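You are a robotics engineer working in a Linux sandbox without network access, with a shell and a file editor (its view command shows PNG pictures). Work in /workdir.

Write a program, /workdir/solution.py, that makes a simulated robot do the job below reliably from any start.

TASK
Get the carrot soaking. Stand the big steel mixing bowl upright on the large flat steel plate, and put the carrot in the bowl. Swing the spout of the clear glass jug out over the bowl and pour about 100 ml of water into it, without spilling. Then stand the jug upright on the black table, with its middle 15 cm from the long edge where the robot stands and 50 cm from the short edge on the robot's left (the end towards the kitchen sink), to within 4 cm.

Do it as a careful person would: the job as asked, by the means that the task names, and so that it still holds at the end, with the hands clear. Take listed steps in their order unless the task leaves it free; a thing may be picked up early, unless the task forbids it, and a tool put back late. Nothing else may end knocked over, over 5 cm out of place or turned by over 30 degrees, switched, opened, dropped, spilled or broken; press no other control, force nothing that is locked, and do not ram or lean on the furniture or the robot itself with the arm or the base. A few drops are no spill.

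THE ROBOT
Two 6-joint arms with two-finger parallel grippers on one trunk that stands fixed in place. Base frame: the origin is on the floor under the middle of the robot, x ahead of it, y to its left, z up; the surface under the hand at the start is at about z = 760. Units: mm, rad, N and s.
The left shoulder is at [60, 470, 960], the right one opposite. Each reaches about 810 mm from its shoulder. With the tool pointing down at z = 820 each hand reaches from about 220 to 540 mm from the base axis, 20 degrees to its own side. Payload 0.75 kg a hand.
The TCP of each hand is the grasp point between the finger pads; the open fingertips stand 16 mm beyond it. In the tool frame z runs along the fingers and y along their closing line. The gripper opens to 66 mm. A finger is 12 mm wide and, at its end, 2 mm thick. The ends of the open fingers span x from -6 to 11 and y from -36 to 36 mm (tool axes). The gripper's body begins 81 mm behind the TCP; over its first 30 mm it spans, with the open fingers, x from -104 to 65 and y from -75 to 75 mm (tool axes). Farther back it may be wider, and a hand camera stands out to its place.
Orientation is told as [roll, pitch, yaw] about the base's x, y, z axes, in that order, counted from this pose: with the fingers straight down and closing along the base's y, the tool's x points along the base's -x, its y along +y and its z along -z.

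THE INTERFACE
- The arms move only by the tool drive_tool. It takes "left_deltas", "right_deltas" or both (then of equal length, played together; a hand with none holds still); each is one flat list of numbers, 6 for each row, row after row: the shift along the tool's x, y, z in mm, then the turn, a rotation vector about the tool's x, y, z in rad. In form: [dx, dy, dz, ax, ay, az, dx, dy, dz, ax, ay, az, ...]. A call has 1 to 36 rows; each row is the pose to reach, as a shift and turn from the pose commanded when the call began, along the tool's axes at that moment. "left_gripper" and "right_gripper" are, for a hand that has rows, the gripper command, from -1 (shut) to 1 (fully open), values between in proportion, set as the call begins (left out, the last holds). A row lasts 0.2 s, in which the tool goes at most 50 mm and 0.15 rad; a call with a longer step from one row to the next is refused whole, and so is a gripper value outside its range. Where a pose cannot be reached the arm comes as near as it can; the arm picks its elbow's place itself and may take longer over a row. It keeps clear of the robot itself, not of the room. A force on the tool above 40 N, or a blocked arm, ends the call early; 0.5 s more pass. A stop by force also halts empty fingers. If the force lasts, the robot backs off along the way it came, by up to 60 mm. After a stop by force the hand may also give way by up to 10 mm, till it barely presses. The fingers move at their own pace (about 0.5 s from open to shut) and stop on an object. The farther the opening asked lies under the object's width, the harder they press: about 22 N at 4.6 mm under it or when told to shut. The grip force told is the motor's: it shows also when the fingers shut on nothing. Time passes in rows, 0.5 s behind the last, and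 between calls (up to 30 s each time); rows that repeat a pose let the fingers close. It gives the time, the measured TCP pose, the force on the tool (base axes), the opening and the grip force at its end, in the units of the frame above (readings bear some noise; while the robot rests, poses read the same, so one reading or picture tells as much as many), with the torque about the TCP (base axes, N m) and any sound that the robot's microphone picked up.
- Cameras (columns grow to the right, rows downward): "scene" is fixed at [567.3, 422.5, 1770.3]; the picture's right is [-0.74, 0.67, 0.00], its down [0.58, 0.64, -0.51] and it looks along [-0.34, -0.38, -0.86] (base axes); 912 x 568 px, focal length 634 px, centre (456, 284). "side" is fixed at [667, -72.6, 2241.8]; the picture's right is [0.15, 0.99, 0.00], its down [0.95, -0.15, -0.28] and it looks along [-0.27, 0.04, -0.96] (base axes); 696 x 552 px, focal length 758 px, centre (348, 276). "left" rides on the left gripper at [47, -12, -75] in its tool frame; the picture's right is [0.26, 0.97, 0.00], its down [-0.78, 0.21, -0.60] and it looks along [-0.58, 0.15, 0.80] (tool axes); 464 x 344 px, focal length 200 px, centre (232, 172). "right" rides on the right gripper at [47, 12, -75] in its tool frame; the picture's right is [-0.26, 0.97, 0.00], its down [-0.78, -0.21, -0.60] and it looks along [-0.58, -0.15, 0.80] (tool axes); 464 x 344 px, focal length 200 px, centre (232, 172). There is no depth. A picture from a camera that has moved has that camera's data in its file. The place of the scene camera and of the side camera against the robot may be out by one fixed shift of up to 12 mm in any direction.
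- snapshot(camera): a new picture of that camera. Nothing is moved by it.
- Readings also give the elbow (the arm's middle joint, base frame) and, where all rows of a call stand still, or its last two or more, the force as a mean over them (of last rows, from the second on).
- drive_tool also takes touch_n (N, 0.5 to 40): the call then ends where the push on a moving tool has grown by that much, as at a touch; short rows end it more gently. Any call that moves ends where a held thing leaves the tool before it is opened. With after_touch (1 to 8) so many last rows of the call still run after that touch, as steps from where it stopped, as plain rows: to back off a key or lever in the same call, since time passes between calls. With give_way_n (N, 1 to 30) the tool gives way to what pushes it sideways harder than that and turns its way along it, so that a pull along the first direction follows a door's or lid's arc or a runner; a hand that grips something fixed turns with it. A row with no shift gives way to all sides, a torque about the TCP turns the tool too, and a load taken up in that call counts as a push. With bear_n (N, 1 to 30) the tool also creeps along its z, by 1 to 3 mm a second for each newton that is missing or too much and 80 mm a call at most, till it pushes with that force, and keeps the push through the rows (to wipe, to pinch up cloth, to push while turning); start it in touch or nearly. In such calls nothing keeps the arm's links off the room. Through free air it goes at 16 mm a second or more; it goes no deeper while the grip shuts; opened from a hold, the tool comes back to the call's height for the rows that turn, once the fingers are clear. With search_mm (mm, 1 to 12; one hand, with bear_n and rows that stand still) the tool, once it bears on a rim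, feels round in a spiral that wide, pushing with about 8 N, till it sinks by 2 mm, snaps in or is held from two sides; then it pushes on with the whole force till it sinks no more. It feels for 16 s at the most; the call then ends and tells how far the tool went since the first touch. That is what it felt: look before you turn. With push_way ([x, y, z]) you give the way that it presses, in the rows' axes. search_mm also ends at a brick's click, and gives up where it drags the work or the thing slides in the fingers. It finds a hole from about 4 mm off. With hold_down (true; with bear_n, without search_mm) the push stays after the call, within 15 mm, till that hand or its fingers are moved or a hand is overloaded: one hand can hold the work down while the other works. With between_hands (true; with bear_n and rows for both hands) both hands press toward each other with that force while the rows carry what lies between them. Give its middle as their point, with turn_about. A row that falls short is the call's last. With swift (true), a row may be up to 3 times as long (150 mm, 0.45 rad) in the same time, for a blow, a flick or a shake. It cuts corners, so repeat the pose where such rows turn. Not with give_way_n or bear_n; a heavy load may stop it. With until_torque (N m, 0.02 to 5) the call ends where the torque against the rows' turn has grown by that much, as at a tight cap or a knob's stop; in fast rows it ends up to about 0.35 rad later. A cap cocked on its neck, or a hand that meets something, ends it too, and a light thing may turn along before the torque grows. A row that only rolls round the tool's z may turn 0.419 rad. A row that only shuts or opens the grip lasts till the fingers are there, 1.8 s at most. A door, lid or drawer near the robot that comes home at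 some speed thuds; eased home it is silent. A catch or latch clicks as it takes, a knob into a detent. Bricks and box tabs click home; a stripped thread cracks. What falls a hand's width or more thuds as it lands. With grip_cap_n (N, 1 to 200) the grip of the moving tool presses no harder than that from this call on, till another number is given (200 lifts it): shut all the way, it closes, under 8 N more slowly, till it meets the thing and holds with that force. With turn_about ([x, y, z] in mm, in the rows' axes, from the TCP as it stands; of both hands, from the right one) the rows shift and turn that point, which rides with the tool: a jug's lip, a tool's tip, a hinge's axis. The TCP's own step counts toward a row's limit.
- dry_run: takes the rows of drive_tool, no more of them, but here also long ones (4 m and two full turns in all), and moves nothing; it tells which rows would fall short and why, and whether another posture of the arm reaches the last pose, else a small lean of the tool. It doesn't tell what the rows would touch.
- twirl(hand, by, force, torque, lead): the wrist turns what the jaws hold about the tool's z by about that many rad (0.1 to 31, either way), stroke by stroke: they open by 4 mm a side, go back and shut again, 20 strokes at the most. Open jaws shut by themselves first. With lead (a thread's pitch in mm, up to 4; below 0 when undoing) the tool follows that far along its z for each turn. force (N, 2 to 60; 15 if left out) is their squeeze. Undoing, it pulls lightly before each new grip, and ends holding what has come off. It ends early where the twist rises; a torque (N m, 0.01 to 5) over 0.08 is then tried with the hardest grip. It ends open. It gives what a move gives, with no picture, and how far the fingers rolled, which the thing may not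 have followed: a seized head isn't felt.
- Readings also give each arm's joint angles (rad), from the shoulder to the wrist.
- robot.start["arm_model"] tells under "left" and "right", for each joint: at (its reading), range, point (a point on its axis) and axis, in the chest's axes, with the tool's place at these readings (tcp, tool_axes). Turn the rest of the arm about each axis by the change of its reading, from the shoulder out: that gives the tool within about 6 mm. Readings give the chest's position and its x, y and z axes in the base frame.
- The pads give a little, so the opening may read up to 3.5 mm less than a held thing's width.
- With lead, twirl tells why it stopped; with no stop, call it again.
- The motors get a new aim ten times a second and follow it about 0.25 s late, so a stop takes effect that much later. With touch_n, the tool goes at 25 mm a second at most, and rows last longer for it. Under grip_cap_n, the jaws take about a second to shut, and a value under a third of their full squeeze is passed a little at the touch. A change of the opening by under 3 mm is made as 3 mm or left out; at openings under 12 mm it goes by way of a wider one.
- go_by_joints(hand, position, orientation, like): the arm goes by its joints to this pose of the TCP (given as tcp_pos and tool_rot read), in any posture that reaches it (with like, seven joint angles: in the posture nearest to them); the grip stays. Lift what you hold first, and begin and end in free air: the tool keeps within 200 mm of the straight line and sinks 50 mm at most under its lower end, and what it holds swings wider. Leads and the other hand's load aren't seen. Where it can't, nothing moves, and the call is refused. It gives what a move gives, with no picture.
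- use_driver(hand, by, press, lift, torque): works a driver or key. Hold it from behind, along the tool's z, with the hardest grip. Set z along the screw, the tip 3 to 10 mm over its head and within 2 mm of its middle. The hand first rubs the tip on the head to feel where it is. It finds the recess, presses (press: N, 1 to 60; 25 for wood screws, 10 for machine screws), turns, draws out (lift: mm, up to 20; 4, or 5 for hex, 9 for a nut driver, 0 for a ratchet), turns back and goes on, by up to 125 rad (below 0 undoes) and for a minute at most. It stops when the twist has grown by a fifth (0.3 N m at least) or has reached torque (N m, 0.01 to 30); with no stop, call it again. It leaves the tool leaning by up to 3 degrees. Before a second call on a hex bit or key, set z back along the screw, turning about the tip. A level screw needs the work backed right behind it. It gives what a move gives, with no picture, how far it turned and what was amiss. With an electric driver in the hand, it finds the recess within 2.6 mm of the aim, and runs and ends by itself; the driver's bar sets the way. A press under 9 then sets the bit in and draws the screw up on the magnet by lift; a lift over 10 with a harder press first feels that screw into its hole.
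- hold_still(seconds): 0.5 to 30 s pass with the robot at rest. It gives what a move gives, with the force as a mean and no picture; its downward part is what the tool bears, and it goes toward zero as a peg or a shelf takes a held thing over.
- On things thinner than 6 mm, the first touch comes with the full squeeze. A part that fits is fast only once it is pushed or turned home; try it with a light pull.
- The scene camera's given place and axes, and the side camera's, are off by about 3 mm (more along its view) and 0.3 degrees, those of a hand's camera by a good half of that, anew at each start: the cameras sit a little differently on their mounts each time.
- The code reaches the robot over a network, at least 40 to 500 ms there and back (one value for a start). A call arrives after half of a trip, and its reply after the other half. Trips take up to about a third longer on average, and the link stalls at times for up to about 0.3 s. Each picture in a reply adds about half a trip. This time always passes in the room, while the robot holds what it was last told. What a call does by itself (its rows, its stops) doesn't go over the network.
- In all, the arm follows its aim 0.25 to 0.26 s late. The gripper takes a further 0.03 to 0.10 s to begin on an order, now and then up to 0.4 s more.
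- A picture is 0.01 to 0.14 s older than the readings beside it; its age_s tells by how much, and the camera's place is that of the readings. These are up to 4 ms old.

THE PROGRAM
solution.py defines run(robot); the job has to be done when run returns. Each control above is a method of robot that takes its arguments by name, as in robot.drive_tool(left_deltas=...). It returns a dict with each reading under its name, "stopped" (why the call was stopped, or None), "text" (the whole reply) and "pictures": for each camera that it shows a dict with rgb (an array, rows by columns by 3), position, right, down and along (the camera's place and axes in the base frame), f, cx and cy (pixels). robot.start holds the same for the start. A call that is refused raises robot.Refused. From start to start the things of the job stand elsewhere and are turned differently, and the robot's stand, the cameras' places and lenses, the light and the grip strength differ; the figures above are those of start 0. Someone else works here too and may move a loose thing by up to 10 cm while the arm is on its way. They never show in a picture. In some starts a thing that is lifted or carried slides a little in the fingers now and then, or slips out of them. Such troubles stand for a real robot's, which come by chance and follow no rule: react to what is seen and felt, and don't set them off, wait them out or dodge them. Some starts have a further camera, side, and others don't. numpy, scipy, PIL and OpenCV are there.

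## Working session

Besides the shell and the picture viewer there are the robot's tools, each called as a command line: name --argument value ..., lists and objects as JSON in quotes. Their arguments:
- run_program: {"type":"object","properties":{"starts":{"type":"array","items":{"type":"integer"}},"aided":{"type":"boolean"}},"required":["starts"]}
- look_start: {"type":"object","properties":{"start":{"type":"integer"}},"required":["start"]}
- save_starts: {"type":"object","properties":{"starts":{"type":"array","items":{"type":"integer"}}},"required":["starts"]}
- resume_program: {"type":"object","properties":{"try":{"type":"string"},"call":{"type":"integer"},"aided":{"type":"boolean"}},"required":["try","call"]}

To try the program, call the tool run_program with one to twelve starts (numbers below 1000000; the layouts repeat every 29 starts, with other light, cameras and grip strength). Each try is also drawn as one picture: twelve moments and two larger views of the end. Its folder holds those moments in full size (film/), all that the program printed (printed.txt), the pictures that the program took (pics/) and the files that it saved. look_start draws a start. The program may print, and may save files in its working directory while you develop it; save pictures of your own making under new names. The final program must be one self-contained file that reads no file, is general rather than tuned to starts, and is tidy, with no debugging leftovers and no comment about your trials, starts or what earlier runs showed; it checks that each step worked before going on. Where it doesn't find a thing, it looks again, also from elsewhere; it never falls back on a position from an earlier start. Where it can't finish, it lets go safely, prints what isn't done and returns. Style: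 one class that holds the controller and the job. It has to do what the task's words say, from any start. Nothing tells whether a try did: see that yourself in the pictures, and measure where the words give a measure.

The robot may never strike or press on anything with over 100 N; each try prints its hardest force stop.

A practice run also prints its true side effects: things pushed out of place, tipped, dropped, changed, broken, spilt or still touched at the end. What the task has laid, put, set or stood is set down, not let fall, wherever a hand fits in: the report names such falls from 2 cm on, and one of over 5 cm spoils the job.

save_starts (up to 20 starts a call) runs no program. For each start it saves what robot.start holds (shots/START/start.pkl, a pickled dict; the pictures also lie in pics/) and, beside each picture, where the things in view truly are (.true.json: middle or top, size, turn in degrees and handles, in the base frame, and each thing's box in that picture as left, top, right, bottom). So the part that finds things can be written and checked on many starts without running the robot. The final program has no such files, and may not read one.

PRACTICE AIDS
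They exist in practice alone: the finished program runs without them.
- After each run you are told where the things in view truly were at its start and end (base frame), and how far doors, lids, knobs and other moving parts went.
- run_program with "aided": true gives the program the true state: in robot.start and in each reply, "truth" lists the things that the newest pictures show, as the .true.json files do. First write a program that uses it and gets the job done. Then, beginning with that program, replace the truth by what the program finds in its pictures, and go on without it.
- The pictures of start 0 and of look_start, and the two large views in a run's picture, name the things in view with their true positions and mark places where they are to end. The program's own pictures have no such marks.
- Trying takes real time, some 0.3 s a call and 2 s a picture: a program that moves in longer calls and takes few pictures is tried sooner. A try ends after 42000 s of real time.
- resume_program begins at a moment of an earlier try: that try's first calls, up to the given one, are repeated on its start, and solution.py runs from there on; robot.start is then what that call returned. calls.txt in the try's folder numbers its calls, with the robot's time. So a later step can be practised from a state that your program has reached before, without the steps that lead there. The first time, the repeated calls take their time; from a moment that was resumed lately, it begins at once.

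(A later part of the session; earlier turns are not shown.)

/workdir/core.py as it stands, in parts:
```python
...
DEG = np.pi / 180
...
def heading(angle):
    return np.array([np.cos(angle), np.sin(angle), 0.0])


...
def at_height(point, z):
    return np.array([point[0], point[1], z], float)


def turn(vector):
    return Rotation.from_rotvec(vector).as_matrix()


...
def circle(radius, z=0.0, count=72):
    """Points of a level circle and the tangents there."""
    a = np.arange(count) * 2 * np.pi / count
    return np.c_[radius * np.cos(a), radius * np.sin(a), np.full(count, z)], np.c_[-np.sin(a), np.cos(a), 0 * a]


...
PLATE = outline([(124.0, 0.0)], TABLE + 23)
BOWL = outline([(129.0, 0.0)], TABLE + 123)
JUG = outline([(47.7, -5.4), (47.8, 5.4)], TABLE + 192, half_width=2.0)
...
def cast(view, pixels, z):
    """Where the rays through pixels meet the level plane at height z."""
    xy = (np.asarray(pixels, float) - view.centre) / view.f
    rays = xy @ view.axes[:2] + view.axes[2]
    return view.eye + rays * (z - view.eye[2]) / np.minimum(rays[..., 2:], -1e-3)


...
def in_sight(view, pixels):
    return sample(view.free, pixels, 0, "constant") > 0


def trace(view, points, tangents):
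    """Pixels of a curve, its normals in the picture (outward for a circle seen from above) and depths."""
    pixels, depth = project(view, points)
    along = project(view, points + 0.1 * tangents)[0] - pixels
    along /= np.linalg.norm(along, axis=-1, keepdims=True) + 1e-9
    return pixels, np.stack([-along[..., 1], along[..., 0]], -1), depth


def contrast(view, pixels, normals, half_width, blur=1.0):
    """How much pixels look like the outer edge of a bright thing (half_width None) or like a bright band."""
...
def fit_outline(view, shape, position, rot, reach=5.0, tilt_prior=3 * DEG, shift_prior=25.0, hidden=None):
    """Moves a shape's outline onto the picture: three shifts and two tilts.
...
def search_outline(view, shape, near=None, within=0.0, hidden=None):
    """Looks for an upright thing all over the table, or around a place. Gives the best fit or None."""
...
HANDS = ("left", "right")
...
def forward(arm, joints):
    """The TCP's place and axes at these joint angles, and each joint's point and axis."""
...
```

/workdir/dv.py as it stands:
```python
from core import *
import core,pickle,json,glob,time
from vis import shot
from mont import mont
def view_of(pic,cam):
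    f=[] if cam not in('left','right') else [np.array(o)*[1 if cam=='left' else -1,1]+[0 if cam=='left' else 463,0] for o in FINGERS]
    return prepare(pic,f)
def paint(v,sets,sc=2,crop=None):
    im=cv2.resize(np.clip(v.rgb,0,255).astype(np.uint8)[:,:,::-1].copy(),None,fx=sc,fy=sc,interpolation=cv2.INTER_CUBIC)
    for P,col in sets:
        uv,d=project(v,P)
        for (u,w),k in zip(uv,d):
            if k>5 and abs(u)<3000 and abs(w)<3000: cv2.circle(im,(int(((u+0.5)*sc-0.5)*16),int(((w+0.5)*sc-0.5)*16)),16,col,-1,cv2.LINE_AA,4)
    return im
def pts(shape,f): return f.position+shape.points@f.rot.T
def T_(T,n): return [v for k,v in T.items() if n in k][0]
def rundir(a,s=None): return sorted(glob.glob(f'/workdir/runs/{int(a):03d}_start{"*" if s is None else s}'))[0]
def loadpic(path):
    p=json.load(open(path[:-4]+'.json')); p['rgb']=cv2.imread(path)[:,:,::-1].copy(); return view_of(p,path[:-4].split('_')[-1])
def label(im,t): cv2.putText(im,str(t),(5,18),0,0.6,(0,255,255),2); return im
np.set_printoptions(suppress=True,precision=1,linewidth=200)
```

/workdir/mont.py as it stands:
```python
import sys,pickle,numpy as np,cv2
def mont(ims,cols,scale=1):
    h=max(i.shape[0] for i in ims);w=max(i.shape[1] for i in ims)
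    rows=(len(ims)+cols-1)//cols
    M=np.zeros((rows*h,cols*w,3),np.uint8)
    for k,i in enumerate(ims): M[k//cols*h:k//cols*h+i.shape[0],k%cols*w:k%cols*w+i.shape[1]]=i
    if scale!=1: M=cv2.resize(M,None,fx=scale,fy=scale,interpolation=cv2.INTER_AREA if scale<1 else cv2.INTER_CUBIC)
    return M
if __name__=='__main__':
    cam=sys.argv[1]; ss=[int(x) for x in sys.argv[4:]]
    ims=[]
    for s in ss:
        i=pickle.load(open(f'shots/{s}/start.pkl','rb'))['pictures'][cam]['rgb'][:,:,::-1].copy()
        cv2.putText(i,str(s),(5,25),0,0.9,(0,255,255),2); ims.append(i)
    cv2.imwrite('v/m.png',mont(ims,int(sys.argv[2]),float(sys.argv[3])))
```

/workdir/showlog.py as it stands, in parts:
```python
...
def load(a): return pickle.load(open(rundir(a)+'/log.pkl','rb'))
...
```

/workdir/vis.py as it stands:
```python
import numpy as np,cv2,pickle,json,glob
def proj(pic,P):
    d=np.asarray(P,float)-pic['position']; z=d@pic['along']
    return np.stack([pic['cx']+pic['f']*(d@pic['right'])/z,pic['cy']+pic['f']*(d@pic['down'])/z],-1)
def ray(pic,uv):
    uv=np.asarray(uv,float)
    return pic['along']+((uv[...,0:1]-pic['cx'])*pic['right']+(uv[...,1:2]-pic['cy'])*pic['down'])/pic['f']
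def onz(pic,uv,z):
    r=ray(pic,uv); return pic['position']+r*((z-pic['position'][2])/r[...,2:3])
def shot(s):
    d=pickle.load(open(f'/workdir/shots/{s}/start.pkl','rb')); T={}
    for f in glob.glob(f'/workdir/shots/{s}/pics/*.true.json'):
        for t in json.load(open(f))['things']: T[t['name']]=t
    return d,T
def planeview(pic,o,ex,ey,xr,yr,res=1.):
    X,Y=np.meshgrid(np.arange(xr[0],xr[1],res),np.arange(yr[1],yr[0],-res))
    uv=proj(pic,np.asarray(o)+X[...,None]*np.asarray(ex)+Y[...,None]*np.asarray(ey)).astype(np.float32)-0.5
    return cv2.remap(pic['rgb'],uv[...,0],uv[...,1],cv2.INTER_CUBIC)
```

```bash
cd /workdir && cat > t10.py <<'E'
from dv import *
from scipy.optimize import least_squares
for s in (10,18,36):
    log,arms=pickle.load(open(rundir(14,s)+'/log.pkl','rb'))
    for h in HANDS:
        O=[]
        for l in log:
            if l['h']!=h: continue
            shape=PLATE if l['tag']=='plate' else BOWL; v=l['v']; f=search_outline(v,shape,l['tgt'],70)
            if f is None: print('none'); continue
            f=fit_outline(v,shape,f.position,f.rot,reach=3,tilt_prior=10*DEG); w=np.cross(Z,f.rot[:,2])
            O.append((l,f)); lev=l['p']+f.rot.T@(f.position-l['p'])
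            if s==10: print(s,h,l['tag'],'q',np.round(l['q'],1),'tilt',w[:2]/DEG,'tool',(l['R'].T@w/DEG)[:2],'raw',f.position-l['tgt'],'lev',lev-l['tgt'],'%.2f %.2f'%(f.seen,f.fit))
        def res(x,mode):
            r=[]
            for l,f in O:
                p,R=forward(arms[h],l['q'])[:2]; p2,R2=forward(arms[h],l['q']+(x[:6]*DEG if 'j' in mode else 0))[:2]
                if 'm' in mode: R2=R2@turn(x[6:9]*DEG)
                if 't' in mode: p2=p2+R2@x[9:12]
                if 'b' in mode: p2=p2+x[12:15]
                M=R2@R.T; r+=[*((M@f.rot[:,2])[:2]/DEG*4),*(p2+M@(f.position-p)-l['tgt'])]
            return np.r_[r,x[:9]*1.0,x[9:]*0.3]
        for mode in ('','j','m','mb','jt','jmt','jmtb'):
            x=least_squares(res,np.zeros(15),args=(mode,)).x; r=res(x,mode)[:-15].reshape(-1,5)
            print(s,h,mode.ljust(5),'rms tilt %.1f'%(np.sqrt((r[:,:2]**2).mean())/4),'pos',np.sqrt((r[:,2:]**2).mean(0)),x)
E
python3 t10.py
```

```text
10 left plate q [0.7 0.1 1.6 0.3 1.3 0.6] tilt [-2.2  7.7] tool [2.3 7.1] raw [-27.6  -1.    6.4] lev [5.4 8.5 5.4] 0.73 1.00
10 left plate q [0.8 0.2 1.4 0.2 1.4 0. ] tilt [-0.8  7.6] tool [5.9 4.6] raw [-31.1   5.    2.4] lev [3.7 8.7 4.1] 0.73 1.00
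10 left plate q [ 1.   0.2  1.4 -0.1  1.5 -0.6] tilt [-0.2  7.6] tool [ 7.6 -0.3] raw [-29.7  13.7  -5.5] lev [ 5.1 14.6 -0.6] 0.70 1.00
10 left plate q [ 1.1  0.1  1.6 -0.3  1.3 -1.2] tilt [-0.4  6.4] tool [ 4.4 -4.6] raw [-26.3  21.5 -13.1] lev [ 2.6 23.4 -6.9] 0.75 1.00
10 left plate q [ 1.1 -0.1  1.8 -0.4  1.  -1.8] tilt [-0.2  7. ] tool [ 0.7 -6.8] raw [-20.6  25.6 -17. ] lev [11.2 26.4 -7.9] 0.91 1.00
10 left plate q [ 0.8 -0.2  2.1  0.2  0.7  2.2] tilt [-2.2  8.4] tool [-7.   1.7] raw [-23.3   5.3  -5.4] lev [12.9 14.9 -1.6] 0.93 1.00
10 left plate q [ 0.7 -0.1  1.9  0.4  1.   1.2] tilt [-3.1  8.1] tool [-2.6  7. ] raw [-25.6  -3.    5.1] lev [ 9.2 10.3  4.1] 0.76 1.00
10 left plate q [ 1.6  0.2  1.5 -0.8  1.5 -1.4] tilt [ 0.3 -7.3] tool [0.2 7.3] raw [-44.3  49.1 -17.9] lev [-80.3  47.5 -33.5] 0.88 0.68
10 left plate q [ 0.2 -0.2  2.1  0.9  1.1  1.4] tilt [-4.6  5.2] tool [-3.5  4.2] raw [ -7.1 -54.9  -7.5] lev [ 17.8 -33.1 -26. ] 1.00 0.85
10 left       rms tilt 5.4 pos [27.8 27.5 10.4] [0. 0. 0. 0. 0. 0. 0. 0. 0. 0. 0. 0. 0. 0. 0.]
10 left j     rms tilt 2.7 pos [ 9.5 10.9 12.8] [ 1.8 -0.8  0.7 -4.4 -3.8 -3.4  0.   0.   0.   0.   0.   0.   0.   0.   0. ]
10 left m     rms tilt 3.3 pos [25.7 25.1 11.2] [ 0.   0.   0.   0.   0.   0.  -4.5 -0.7 12.8  0.   0.   0.   0.   0.   0. ]
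10 left mb    rms tilt 3.3 pos [ 9.1 21.5  7.8] [  0.    0.    0.    0.    0.    0.   -4.6  -1.   12.6   0.    0.    0.   24.2 -12.    8.6]
10 left jt    rms tilt 2.5 pos [10.5 10.6 11.3] [ 1.3 -0.3  1.3 -3.6 -5.  -5.2 -0.  -0.   0.   7.2  5.8 -5.9  0.   0.   0. ]
10 left jmt   rms tilt 2.1 pos [10.8 11.3  9.8] [ 0.6 -0.   1.1 -2.5 -5.1 -4.4 -2.8 -0.4  4.4 11.  -2.5 -6.4  0.   0.   0. ]
10 left jmtb  rms tilt 2.1 pos [ 9.7 11.2 10.3] [ 0.6  0.1  3.  -2.4 -7.1 -4.4 -2.8 -0.2  4.4  9.2 -1.9  6.2 -2.8  2.4 23. ]
10 right bowl q [0.6 0.  1.4 0.2 1.7 0.6] tilt [ 0.3 -0.6] tool [-0.3 -0.6] raw [0.6 1.3 2.3] lev [-1.9 -0.   1.9] 0.71 0.95
10 right bowl q [ 0.5 -0.2  1.6  0.3  1.5  1.3] tilt [ 0.6 -0.5] tool [-0.8  0.1] raw [-1.9 -0.3  1.8] lev [-3.8 -2.9  1.1] 0.75 1.00
10 right bowl q [ 0.6 -0.4  1.8  0.1  1.2  2.2] tilt [ 1.2 -0.4] tool [-0.5  1.2] raw [-5.6 -0.4  0.6] lev [-7.3 -5.4 -0.9] 0.78 1.00
10 right bowl q [ 0.9 -0.4  1.9 -0.2  1.2 -3. ] tilt [ 1.3 -0. ] tool [0.8 0.9] raw [-8.8  1.5 -1.1] lev [-9.  -3.9 -2.2] 0.85 0.98
10 right bowl q [ 1.  -0.2  1.7 -0.4  1.4 -2.1] tilt [ 0.6 -0.8] tool [0.6 0.7] raw [-9.1  4.9 -1.6] lev [-12.2   2.3  -2.7] 0.82 0.98
10 right bowl q [ 0.9  0.1  1.2 -0.1  1.8 -0.7] tilt [-0.1 -1.2] tool [1.2 0.1] raw [-2.6  6.3  0.3] lev [-7.6  6.7 -0.4] 0.74 0.98
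10 right bowl q [ 0.7  0.1  1.2  0.1  1.9 -0.1] tilt [ 0.3 -0.9] tool [ 0.4 -0.9] raw [0.2 4.1 1.6] lev [-3.7  2.7  1.2] 0.73 0.94
10 right bowl q [-0.2 -0.4  2.3  1.   1.4  1.3] tilt [1.  0.4] tool [0.3 0.8] raw [ 1.5 -1.5  4.3] lev [ 2.7 -4.4  1.7] 0.88 0.97
10 right plate q [ 1.5  0.2  1.7 -0.8  1.  -1.8] tilt [0.9 1. ] tool [ 0.9 -0.5] raw [-7.1 -2.3 -8.6] lev [-3.1 -5.7 -7.4] 0.90 0.92
10 right plate q [ 1.   0.4  1.2  0.2  1.4 -0.1] tilt [0.4 0.4] tool [-0.5 -0.1] raw [ 0.5  3.3 -0.3] lev [ 2.5  1.7 -0.6] 1.00 0.99
10 right       rms tilt 0.8 pos [5.1 3.2 3.3] [0. 0. 0. 0. 0. 0. 0. 0. 0. 0. 0. 0. 0. 0. 0.]
10 right j     rms tilt 0.6 pos [3.1 2.5 2.9] [ 0.1  0.8 -1.2 -0.6  0.9 -0.5  0.   0.   0.   0.   0.   0.   0.   0.   0. ]
10 right m     rms tilt 0.7 pos [4.4 2.7 3.2] [ 0.   0.   0.   0.   0.   0.   0.   0.5 -1.2  0.   0.   0.   0.   0.   0. ]
10 right mb    rms tilt 0.8 pos [2.9 1.9 3.2] [ 0.   0.   0.   0.   0.   0.   0.1  0.5 -1.3 -0.  -0.  -0.   3.3 -1.7 -0.2]
10 right jt    rms tilt 0.6 pos [1.3 0.6 2.5] [ 0.1  0.5 -0.8 -0.6  0.6 -0.5 -0.   0.  -0.   3.   1.3  2.1  0.   0.   0. ]
10 right jmt   rms tilt 0.6 pos [1.1 0.5 2.4] [ 0.2  0.6 -0.9 -0.8  0.8  0.1 -0.5 -0.3  0.1  3.7 -0.3  2.2  0.   0.   0. ]
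10 right jmtb  rms tilt 0.5 pos [0.8 1.  2. ] [ 0.7 -0.  -0.3 -0.7  0.8  0.1 -0.5 -0.3  0.1  4.2 -0.2 -1.2  6.8  0.5 -2.9]
18 left       rms tilt 3.5 pos [19.5 18.5 11. ] [0. 0. 0. 0. 0. 0. 0. 0. 0. 0. 0. 0. 0. 0. 0.]
18 left j     rms tilt 2.6 pos [ 5.1  7.5 11.7] [ 0.5  0.2 -0.2 -3.8  0.4  1.6  0.   0.   0.   0.   0.   0.   0.   0.   0. ]
18 left m     rms tilt 3.1 pos [17.7 17.9  9.8] [ 0.   0.   0.   0.   0.   0.  -2.5  1.3  5.2  0.   0.   0.   0.   0.   0. ]
18 left mb    rms tilt 3.2 pos [ 7.2 12.1  9.2] [ 0.   0.   0.   0.   0.   0.  -3.   1.4  5.4 -0.   0.  -0.  16.  13.1 -2.7]
18 left jt    rms tilt 2.6 pos [ 4.   8.3 10.8] [ 0.1 -0.2  0.  -3.2  0.4  0.4  0.  -0.  -0.   1.   5.9  1.8  0.   0.   0. ]
18 left jmt   rms tilt 2.3 pos [ 4.   7.9 11.2] [ 0.4 -0.3  0.4 -3.6  0.1  0.9  1.3  1.2 -0.9 -4.4 10.1 -0.4  0.   0.   0. ]
18 left jmtb  rms tilt 2.3 pos [ 4.2  8.  11. ] [ 0.4  0.  -0.7 -3.7  0.8  0.9  1.4  1.1 -0.9 -4.3 10.3 -1.8 -1.7  1.5 -5.6]
18 right       rms tilt 2.6 pos [8.9 7.6 7.9] [0. 0. 0. 0. 0. 0. 0. 0. 0. 0. 0. 0. 0. 0. 0.]
18 right j     rms tilt 0.7 pos [1.6 1.8 2.6] [-1.5  0.9 -0.4  2.5  1.2  1.   0.   0.   0.   0.   0.   0.   0.   0.   0. ]
18 right m     rms tilt 2.2 pos [8.7 6.7 8.1] [ 0.   0.   0.   0.   0.   0.  -1.6 -0.   5.1  0.   0.   0.   0.   0.   0. ]
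18 right mb    rms tilt 2.2 pos [5.8 6.4 6.5] [ 0.   0.   0.   0.   0.   0.  -1.7 -0.   5.3 -0.   0.  -0.  -6.6  1.7 -4.7]
18 right jt    rms tilt 0.7 pos [1.8 1.  2.3] [-1.6  0.8 -0.8  2.6  1.7  0.9 -0.  -0.  -0.  -1.3 -1.5  3.2  0.   0.   0. ]
18 right jmt   rms tilt 0.6 pos [1.8 1.  2.3] [-1.5  0.8 -0.8  2.5  1.8  0.6 -0.1 -0.2  0.6 -0.8 -1.9  3.3  0.   0.   0. ]
18 right jmtb  rms tilt 0.6 pos [0.8 0.6 1.7] [-0.4  0.1 -0.4  2.6  2.2  0.5 -0.1 -0.2  0.5 -0.5 -2.3  0.2 10.8 -3.3 -3.9]
36 left       rms tilt 3.7 pos [16.  19.5 14.8] [0. 0. 0. 0. 0. 0. 0. 0. 0. 0. 0. 0. 0. 0. 0.]
36 left j     rms tilt 1.1 pos [ 3.2  2.8 13.8] [-1.6 -0.4 -0.4  4.   1.7  0.9  0.   0.   0.   0.   0.   0.   0.   0.   0. ]
36 left m     rms tilt 2.8 pos [15.1 16.1 12.3] [ 0.   0.   0.   0.   0.   0.   3.8  0.3 -7.2  0.   0.   0.   0.   0.   0. ]
36 left mb    rms tilt 2.8 pos [ 9.7 11.7 10.5] [  0.    0.    0.    0.    0.    0.    4.2   0.1  -7.2  -0.   -0.    0.  -11.2 -11.4   6.9]
36 left jt    rms tilt 1.2 pos [ 3.6  2.2 13.2] [-1.4 -0.4 -0.7  3.8  2.   1.4 -0.  -0.   0.  -1.  -2.9  2.5  0.   0.   0. ]
36 left jmt   rms tilt 1.2 pos [ 4.1  2.5 12.9] [-1.2 -0.5 -0.9  3.6  2.1  1.3  1.  -0.5 -1.3  0.7  0.4  3.   0.   0.   0. ]
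36 left jmtb  rms tilt 1.2 pos [ 4.1  2.2 12.8] [-1.  -0.6  0.   3.5  1.4  1.2  1.  -0.5 -1.2  0.2  0.8  4.6  1.9  0.3  6. ]
36 right       rms tilt 1.2 pos [5.7 7.  6.3] [0. 0. 0. 0. 0. 0. 0. 0. 0. 0. 0. 0. 0. 0. 0.]
36 right j     rms tilt 0.5 pos [1.3 2.2 2.5] [-0.5 -0.4  1.2  1.7 -1.4 -2.5  0.   0.   0.   0.   0.   0.   0.   0.   0. ]
36 right m     rms tilt 1.1 pos [6.1 6.5 6.6] [ 0.   0.   0.   0.   0.   0.  -0.5  0.1  0.   0.   0.   0.   0.   0.   0. ]
36 right mb    rms tilt 1.1 pos [4.1 1.8 4.1] [ 0.   0.   0.   0.   0.   0.  -1.3 -0.1  0.9 -0.   0.  -0.  -5.2  7.  -5. ]
36 right jt    rms tilt 0.2 pos [0.6 0.8 1.3] [-0.5 -1.2  1.2  1.8 -1.  -2.6  0.   0.   0.  -1.  -0.3  7.1  0.   0.   0. ]
36 right jmt   rms tilt 0.2 pos [0.6 0.8 1.3] [-0.5 -1.1  1.2  1.8 -1.  -1.3 -0.1 -0.  -1.3 -1.  -0.6  7.1  0.   0.   0. ]
36 right jmtb  rms tilt 0.2 pos [0.4 0.5 0.8] [-0.3 -0.6 -0.   1.6 -0.4 -1.1 -0.1 -0.1 -1.1 -0.1 -0.2  6.6 -1.8 -2.9 -4.5]
```

```bash
cd /workdir && cat > t11.py <<'E'
from dv import *
ims=[]
for s,ks in ((10,(0,4,7,8)),(18,(7,8,9,18)),(36,(2,7,8,16))):
    log,arms=pickle.load(open(rundir(14,s)+'/log.pkl','rb'))
    for k in ks:
        l=log[k]; v=l['v']; f=search_outline(v,PLATE,l['tgt'],70)
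        im=paint(v,[(pts(PLATE,f)[::3],(0,0,255))],2)[:400,230:700]; ims.append(label(im.copy(),f'{s} {k}'))
cv2.imwrite('v/m.png',mont(ims,4))
E
python3 t11.py
```

```text
(no output)
```

View /workdir/v/m.png

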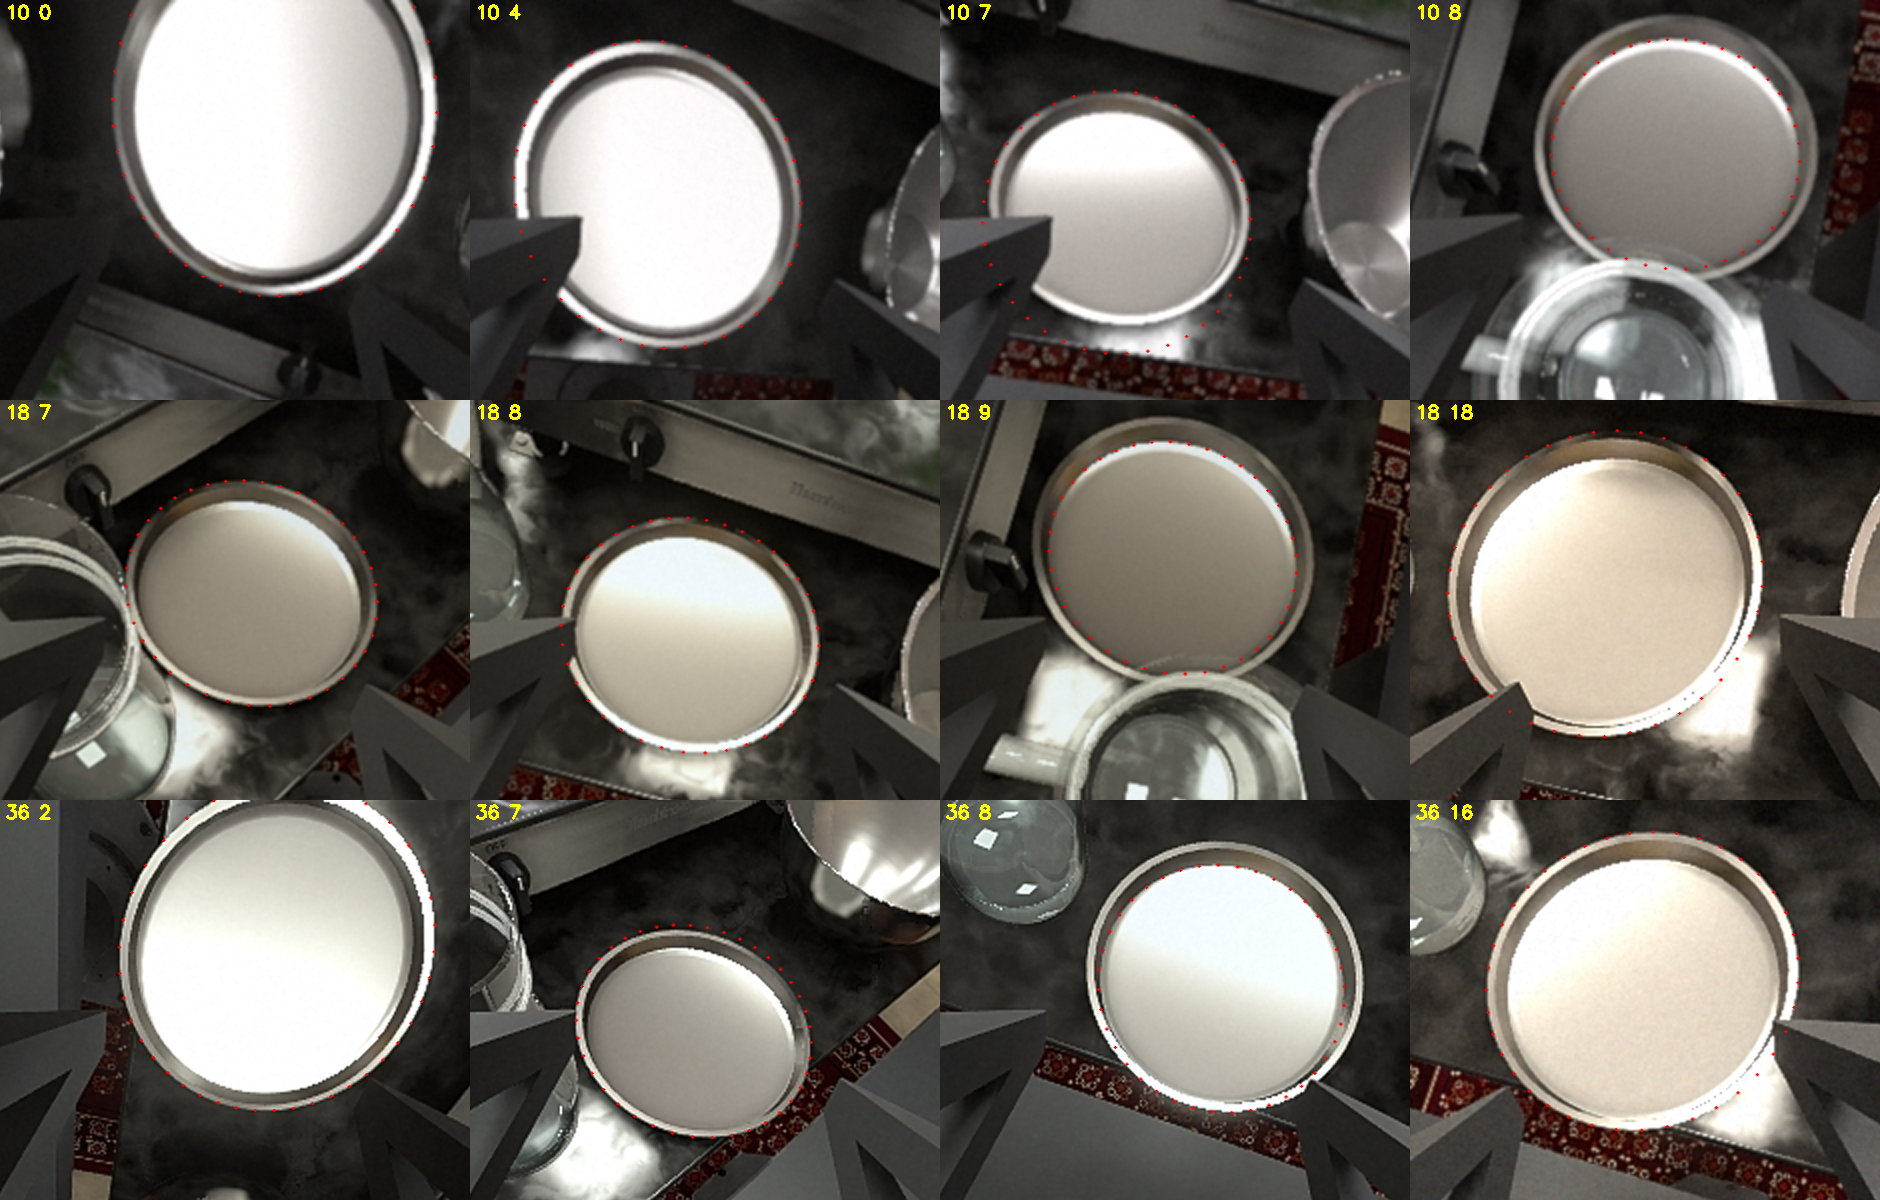

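```bash
cd /workdir && cat > t12.py <<'E'
from dv import *
from scipy.optimize import least_squares
# collect edge points of inner circles given rim fits, then solve r,z
def edge_pts(v,f,r,z,span=7):
    P,T=circle(r,z,90); P=f.position+P@f.rot.T; uv,n,d=trace(v,P,T@f.rot.T); o=np.linspace(-span,span,57)
    resp=contrast(v,uv[:,None]+n[:,None]*o[:,None],n[:,None],None); b=resp.argmax(1); ok=(resp.max(1)>0.15)&in_sight(v,uv)
    return (uv+n*o[b][:,None])[ok]
for name,shape,r0,z0 in (('plate',PLATE,111,-20),('bowl',BOWL,50,-120)):
    O=[]
    for s in (10,18,36):
        log,arms=pickle.load(open(rundir(14,s)+'/log.pkl','rb'))
        for l in log:
            if l['tag']!=name: continue
            v=l['v']; f=search_outline(v,shape,l['tgt'],70); f=fit_outline(v,shape,f.position,f.rot,reach=3,tilt_prior=10*DEG)
            if f.fit<0.95 or abs(f.position[2]-l['tgt'][2])>18: continue
            O.append((v,f,edge_pts(v,f,shape.points[0,0],0,2),edge_pts(v,f,r0,z0)))
    def res(x):
        out=[]
        for k,(v,f,e0,e1) in enumerate(O):
            y=x[2+5*k:7+5*k]; R=turn([y[3]*DEG,y[4]*DEG,0])@f.rot; p=f.position+y[:3]
            w=Record(**vars(v)); w.eye=R.T@(v.eye-p); w.axes=v.axes@R
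            out+=[np.hypot(*cast(w,e0,0)[:,:2].T)-shape.points[0,0],np.hypot(*cast(w,e1,x[1])[:,:2].T)-x[0]]
        return np.concatenate(out)
    r=least_squares(res,np.r_[r0,z0,np.zeros(5*len(O))],loss='cauchy',f_scale=0.6); print(name,len(O),r.x[:2],np.median(np.abs(r.fun)))
    print(r.x[2:].reshape(-1,5).std(0))
E
python3 t12.py
```

```text
plate 22 [112.9 -14.4] 0.39078032648772876
[0.3 0.3 0.5 0.3 0.4]
bowl 20 [  56.8 -116.7] 0.43220263508885637
[0.5 0.3 0.6 0.4 0.7]
```

```bash
cd /workdir && cat > t13.py <<'E'
from dv import *
for shape,n,r in ((PLATE,'steel plate',124),(BOWL,'mixing',129),(JUG,'jug',47.75)):
  for cam in ('scene','side'):
    E=[]
    for s in range(40):
        d,T=shot(s); v=view_of(d['pictures'][cam],cam); t=T_(T,n); c=at_height(t['centre'],shape.height)
        if n=='jug': c+=26.4*heading(t['yaw']*DEG)
        f=search_outline(v,shape,c,24)
        if f is None: continue
        f=fit_outline(v,shape,f.position,np.eye(3),reach=2.5,tilt_prior=0.3*DEG,shift_prior=100)
        if f.fit>0.7 and f.seen>0.8: E.append([*(f.position-c),r*(v.eye[2]-c[2])/(v.eye[2]-f.position[2])])
    E=np.array(E); print(n,cam,len(E),np.median(E,0) if len(E) else '',E.std(0) if len(E) else '')
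E
python3 t13.py
```

```text
steel plate scene 33 [  3.4   3.    0.3 124. ] [4.2 5.3 3.6 0.5]
steel plate side 31 [  1.6  -2.2   8.5 124.8] [4.3 5.  3.4 0.3]
mixing scene 39 [  4.9   4.8   3.7 129.5] [4.2 7.9 5.1 0.7]
mixing side 35 [  1.9   3.5  11.9 130.3] [4.7 5.3 3.9 0.3]
jug scene 36 [ 0.5 -1.1 -0.9 47.7] [3.6 5.8 5.4 0.3]
jug side 39 [-0.  -1.7 -5.1 47.6] [3.2 4.7 4.  0.2]
```

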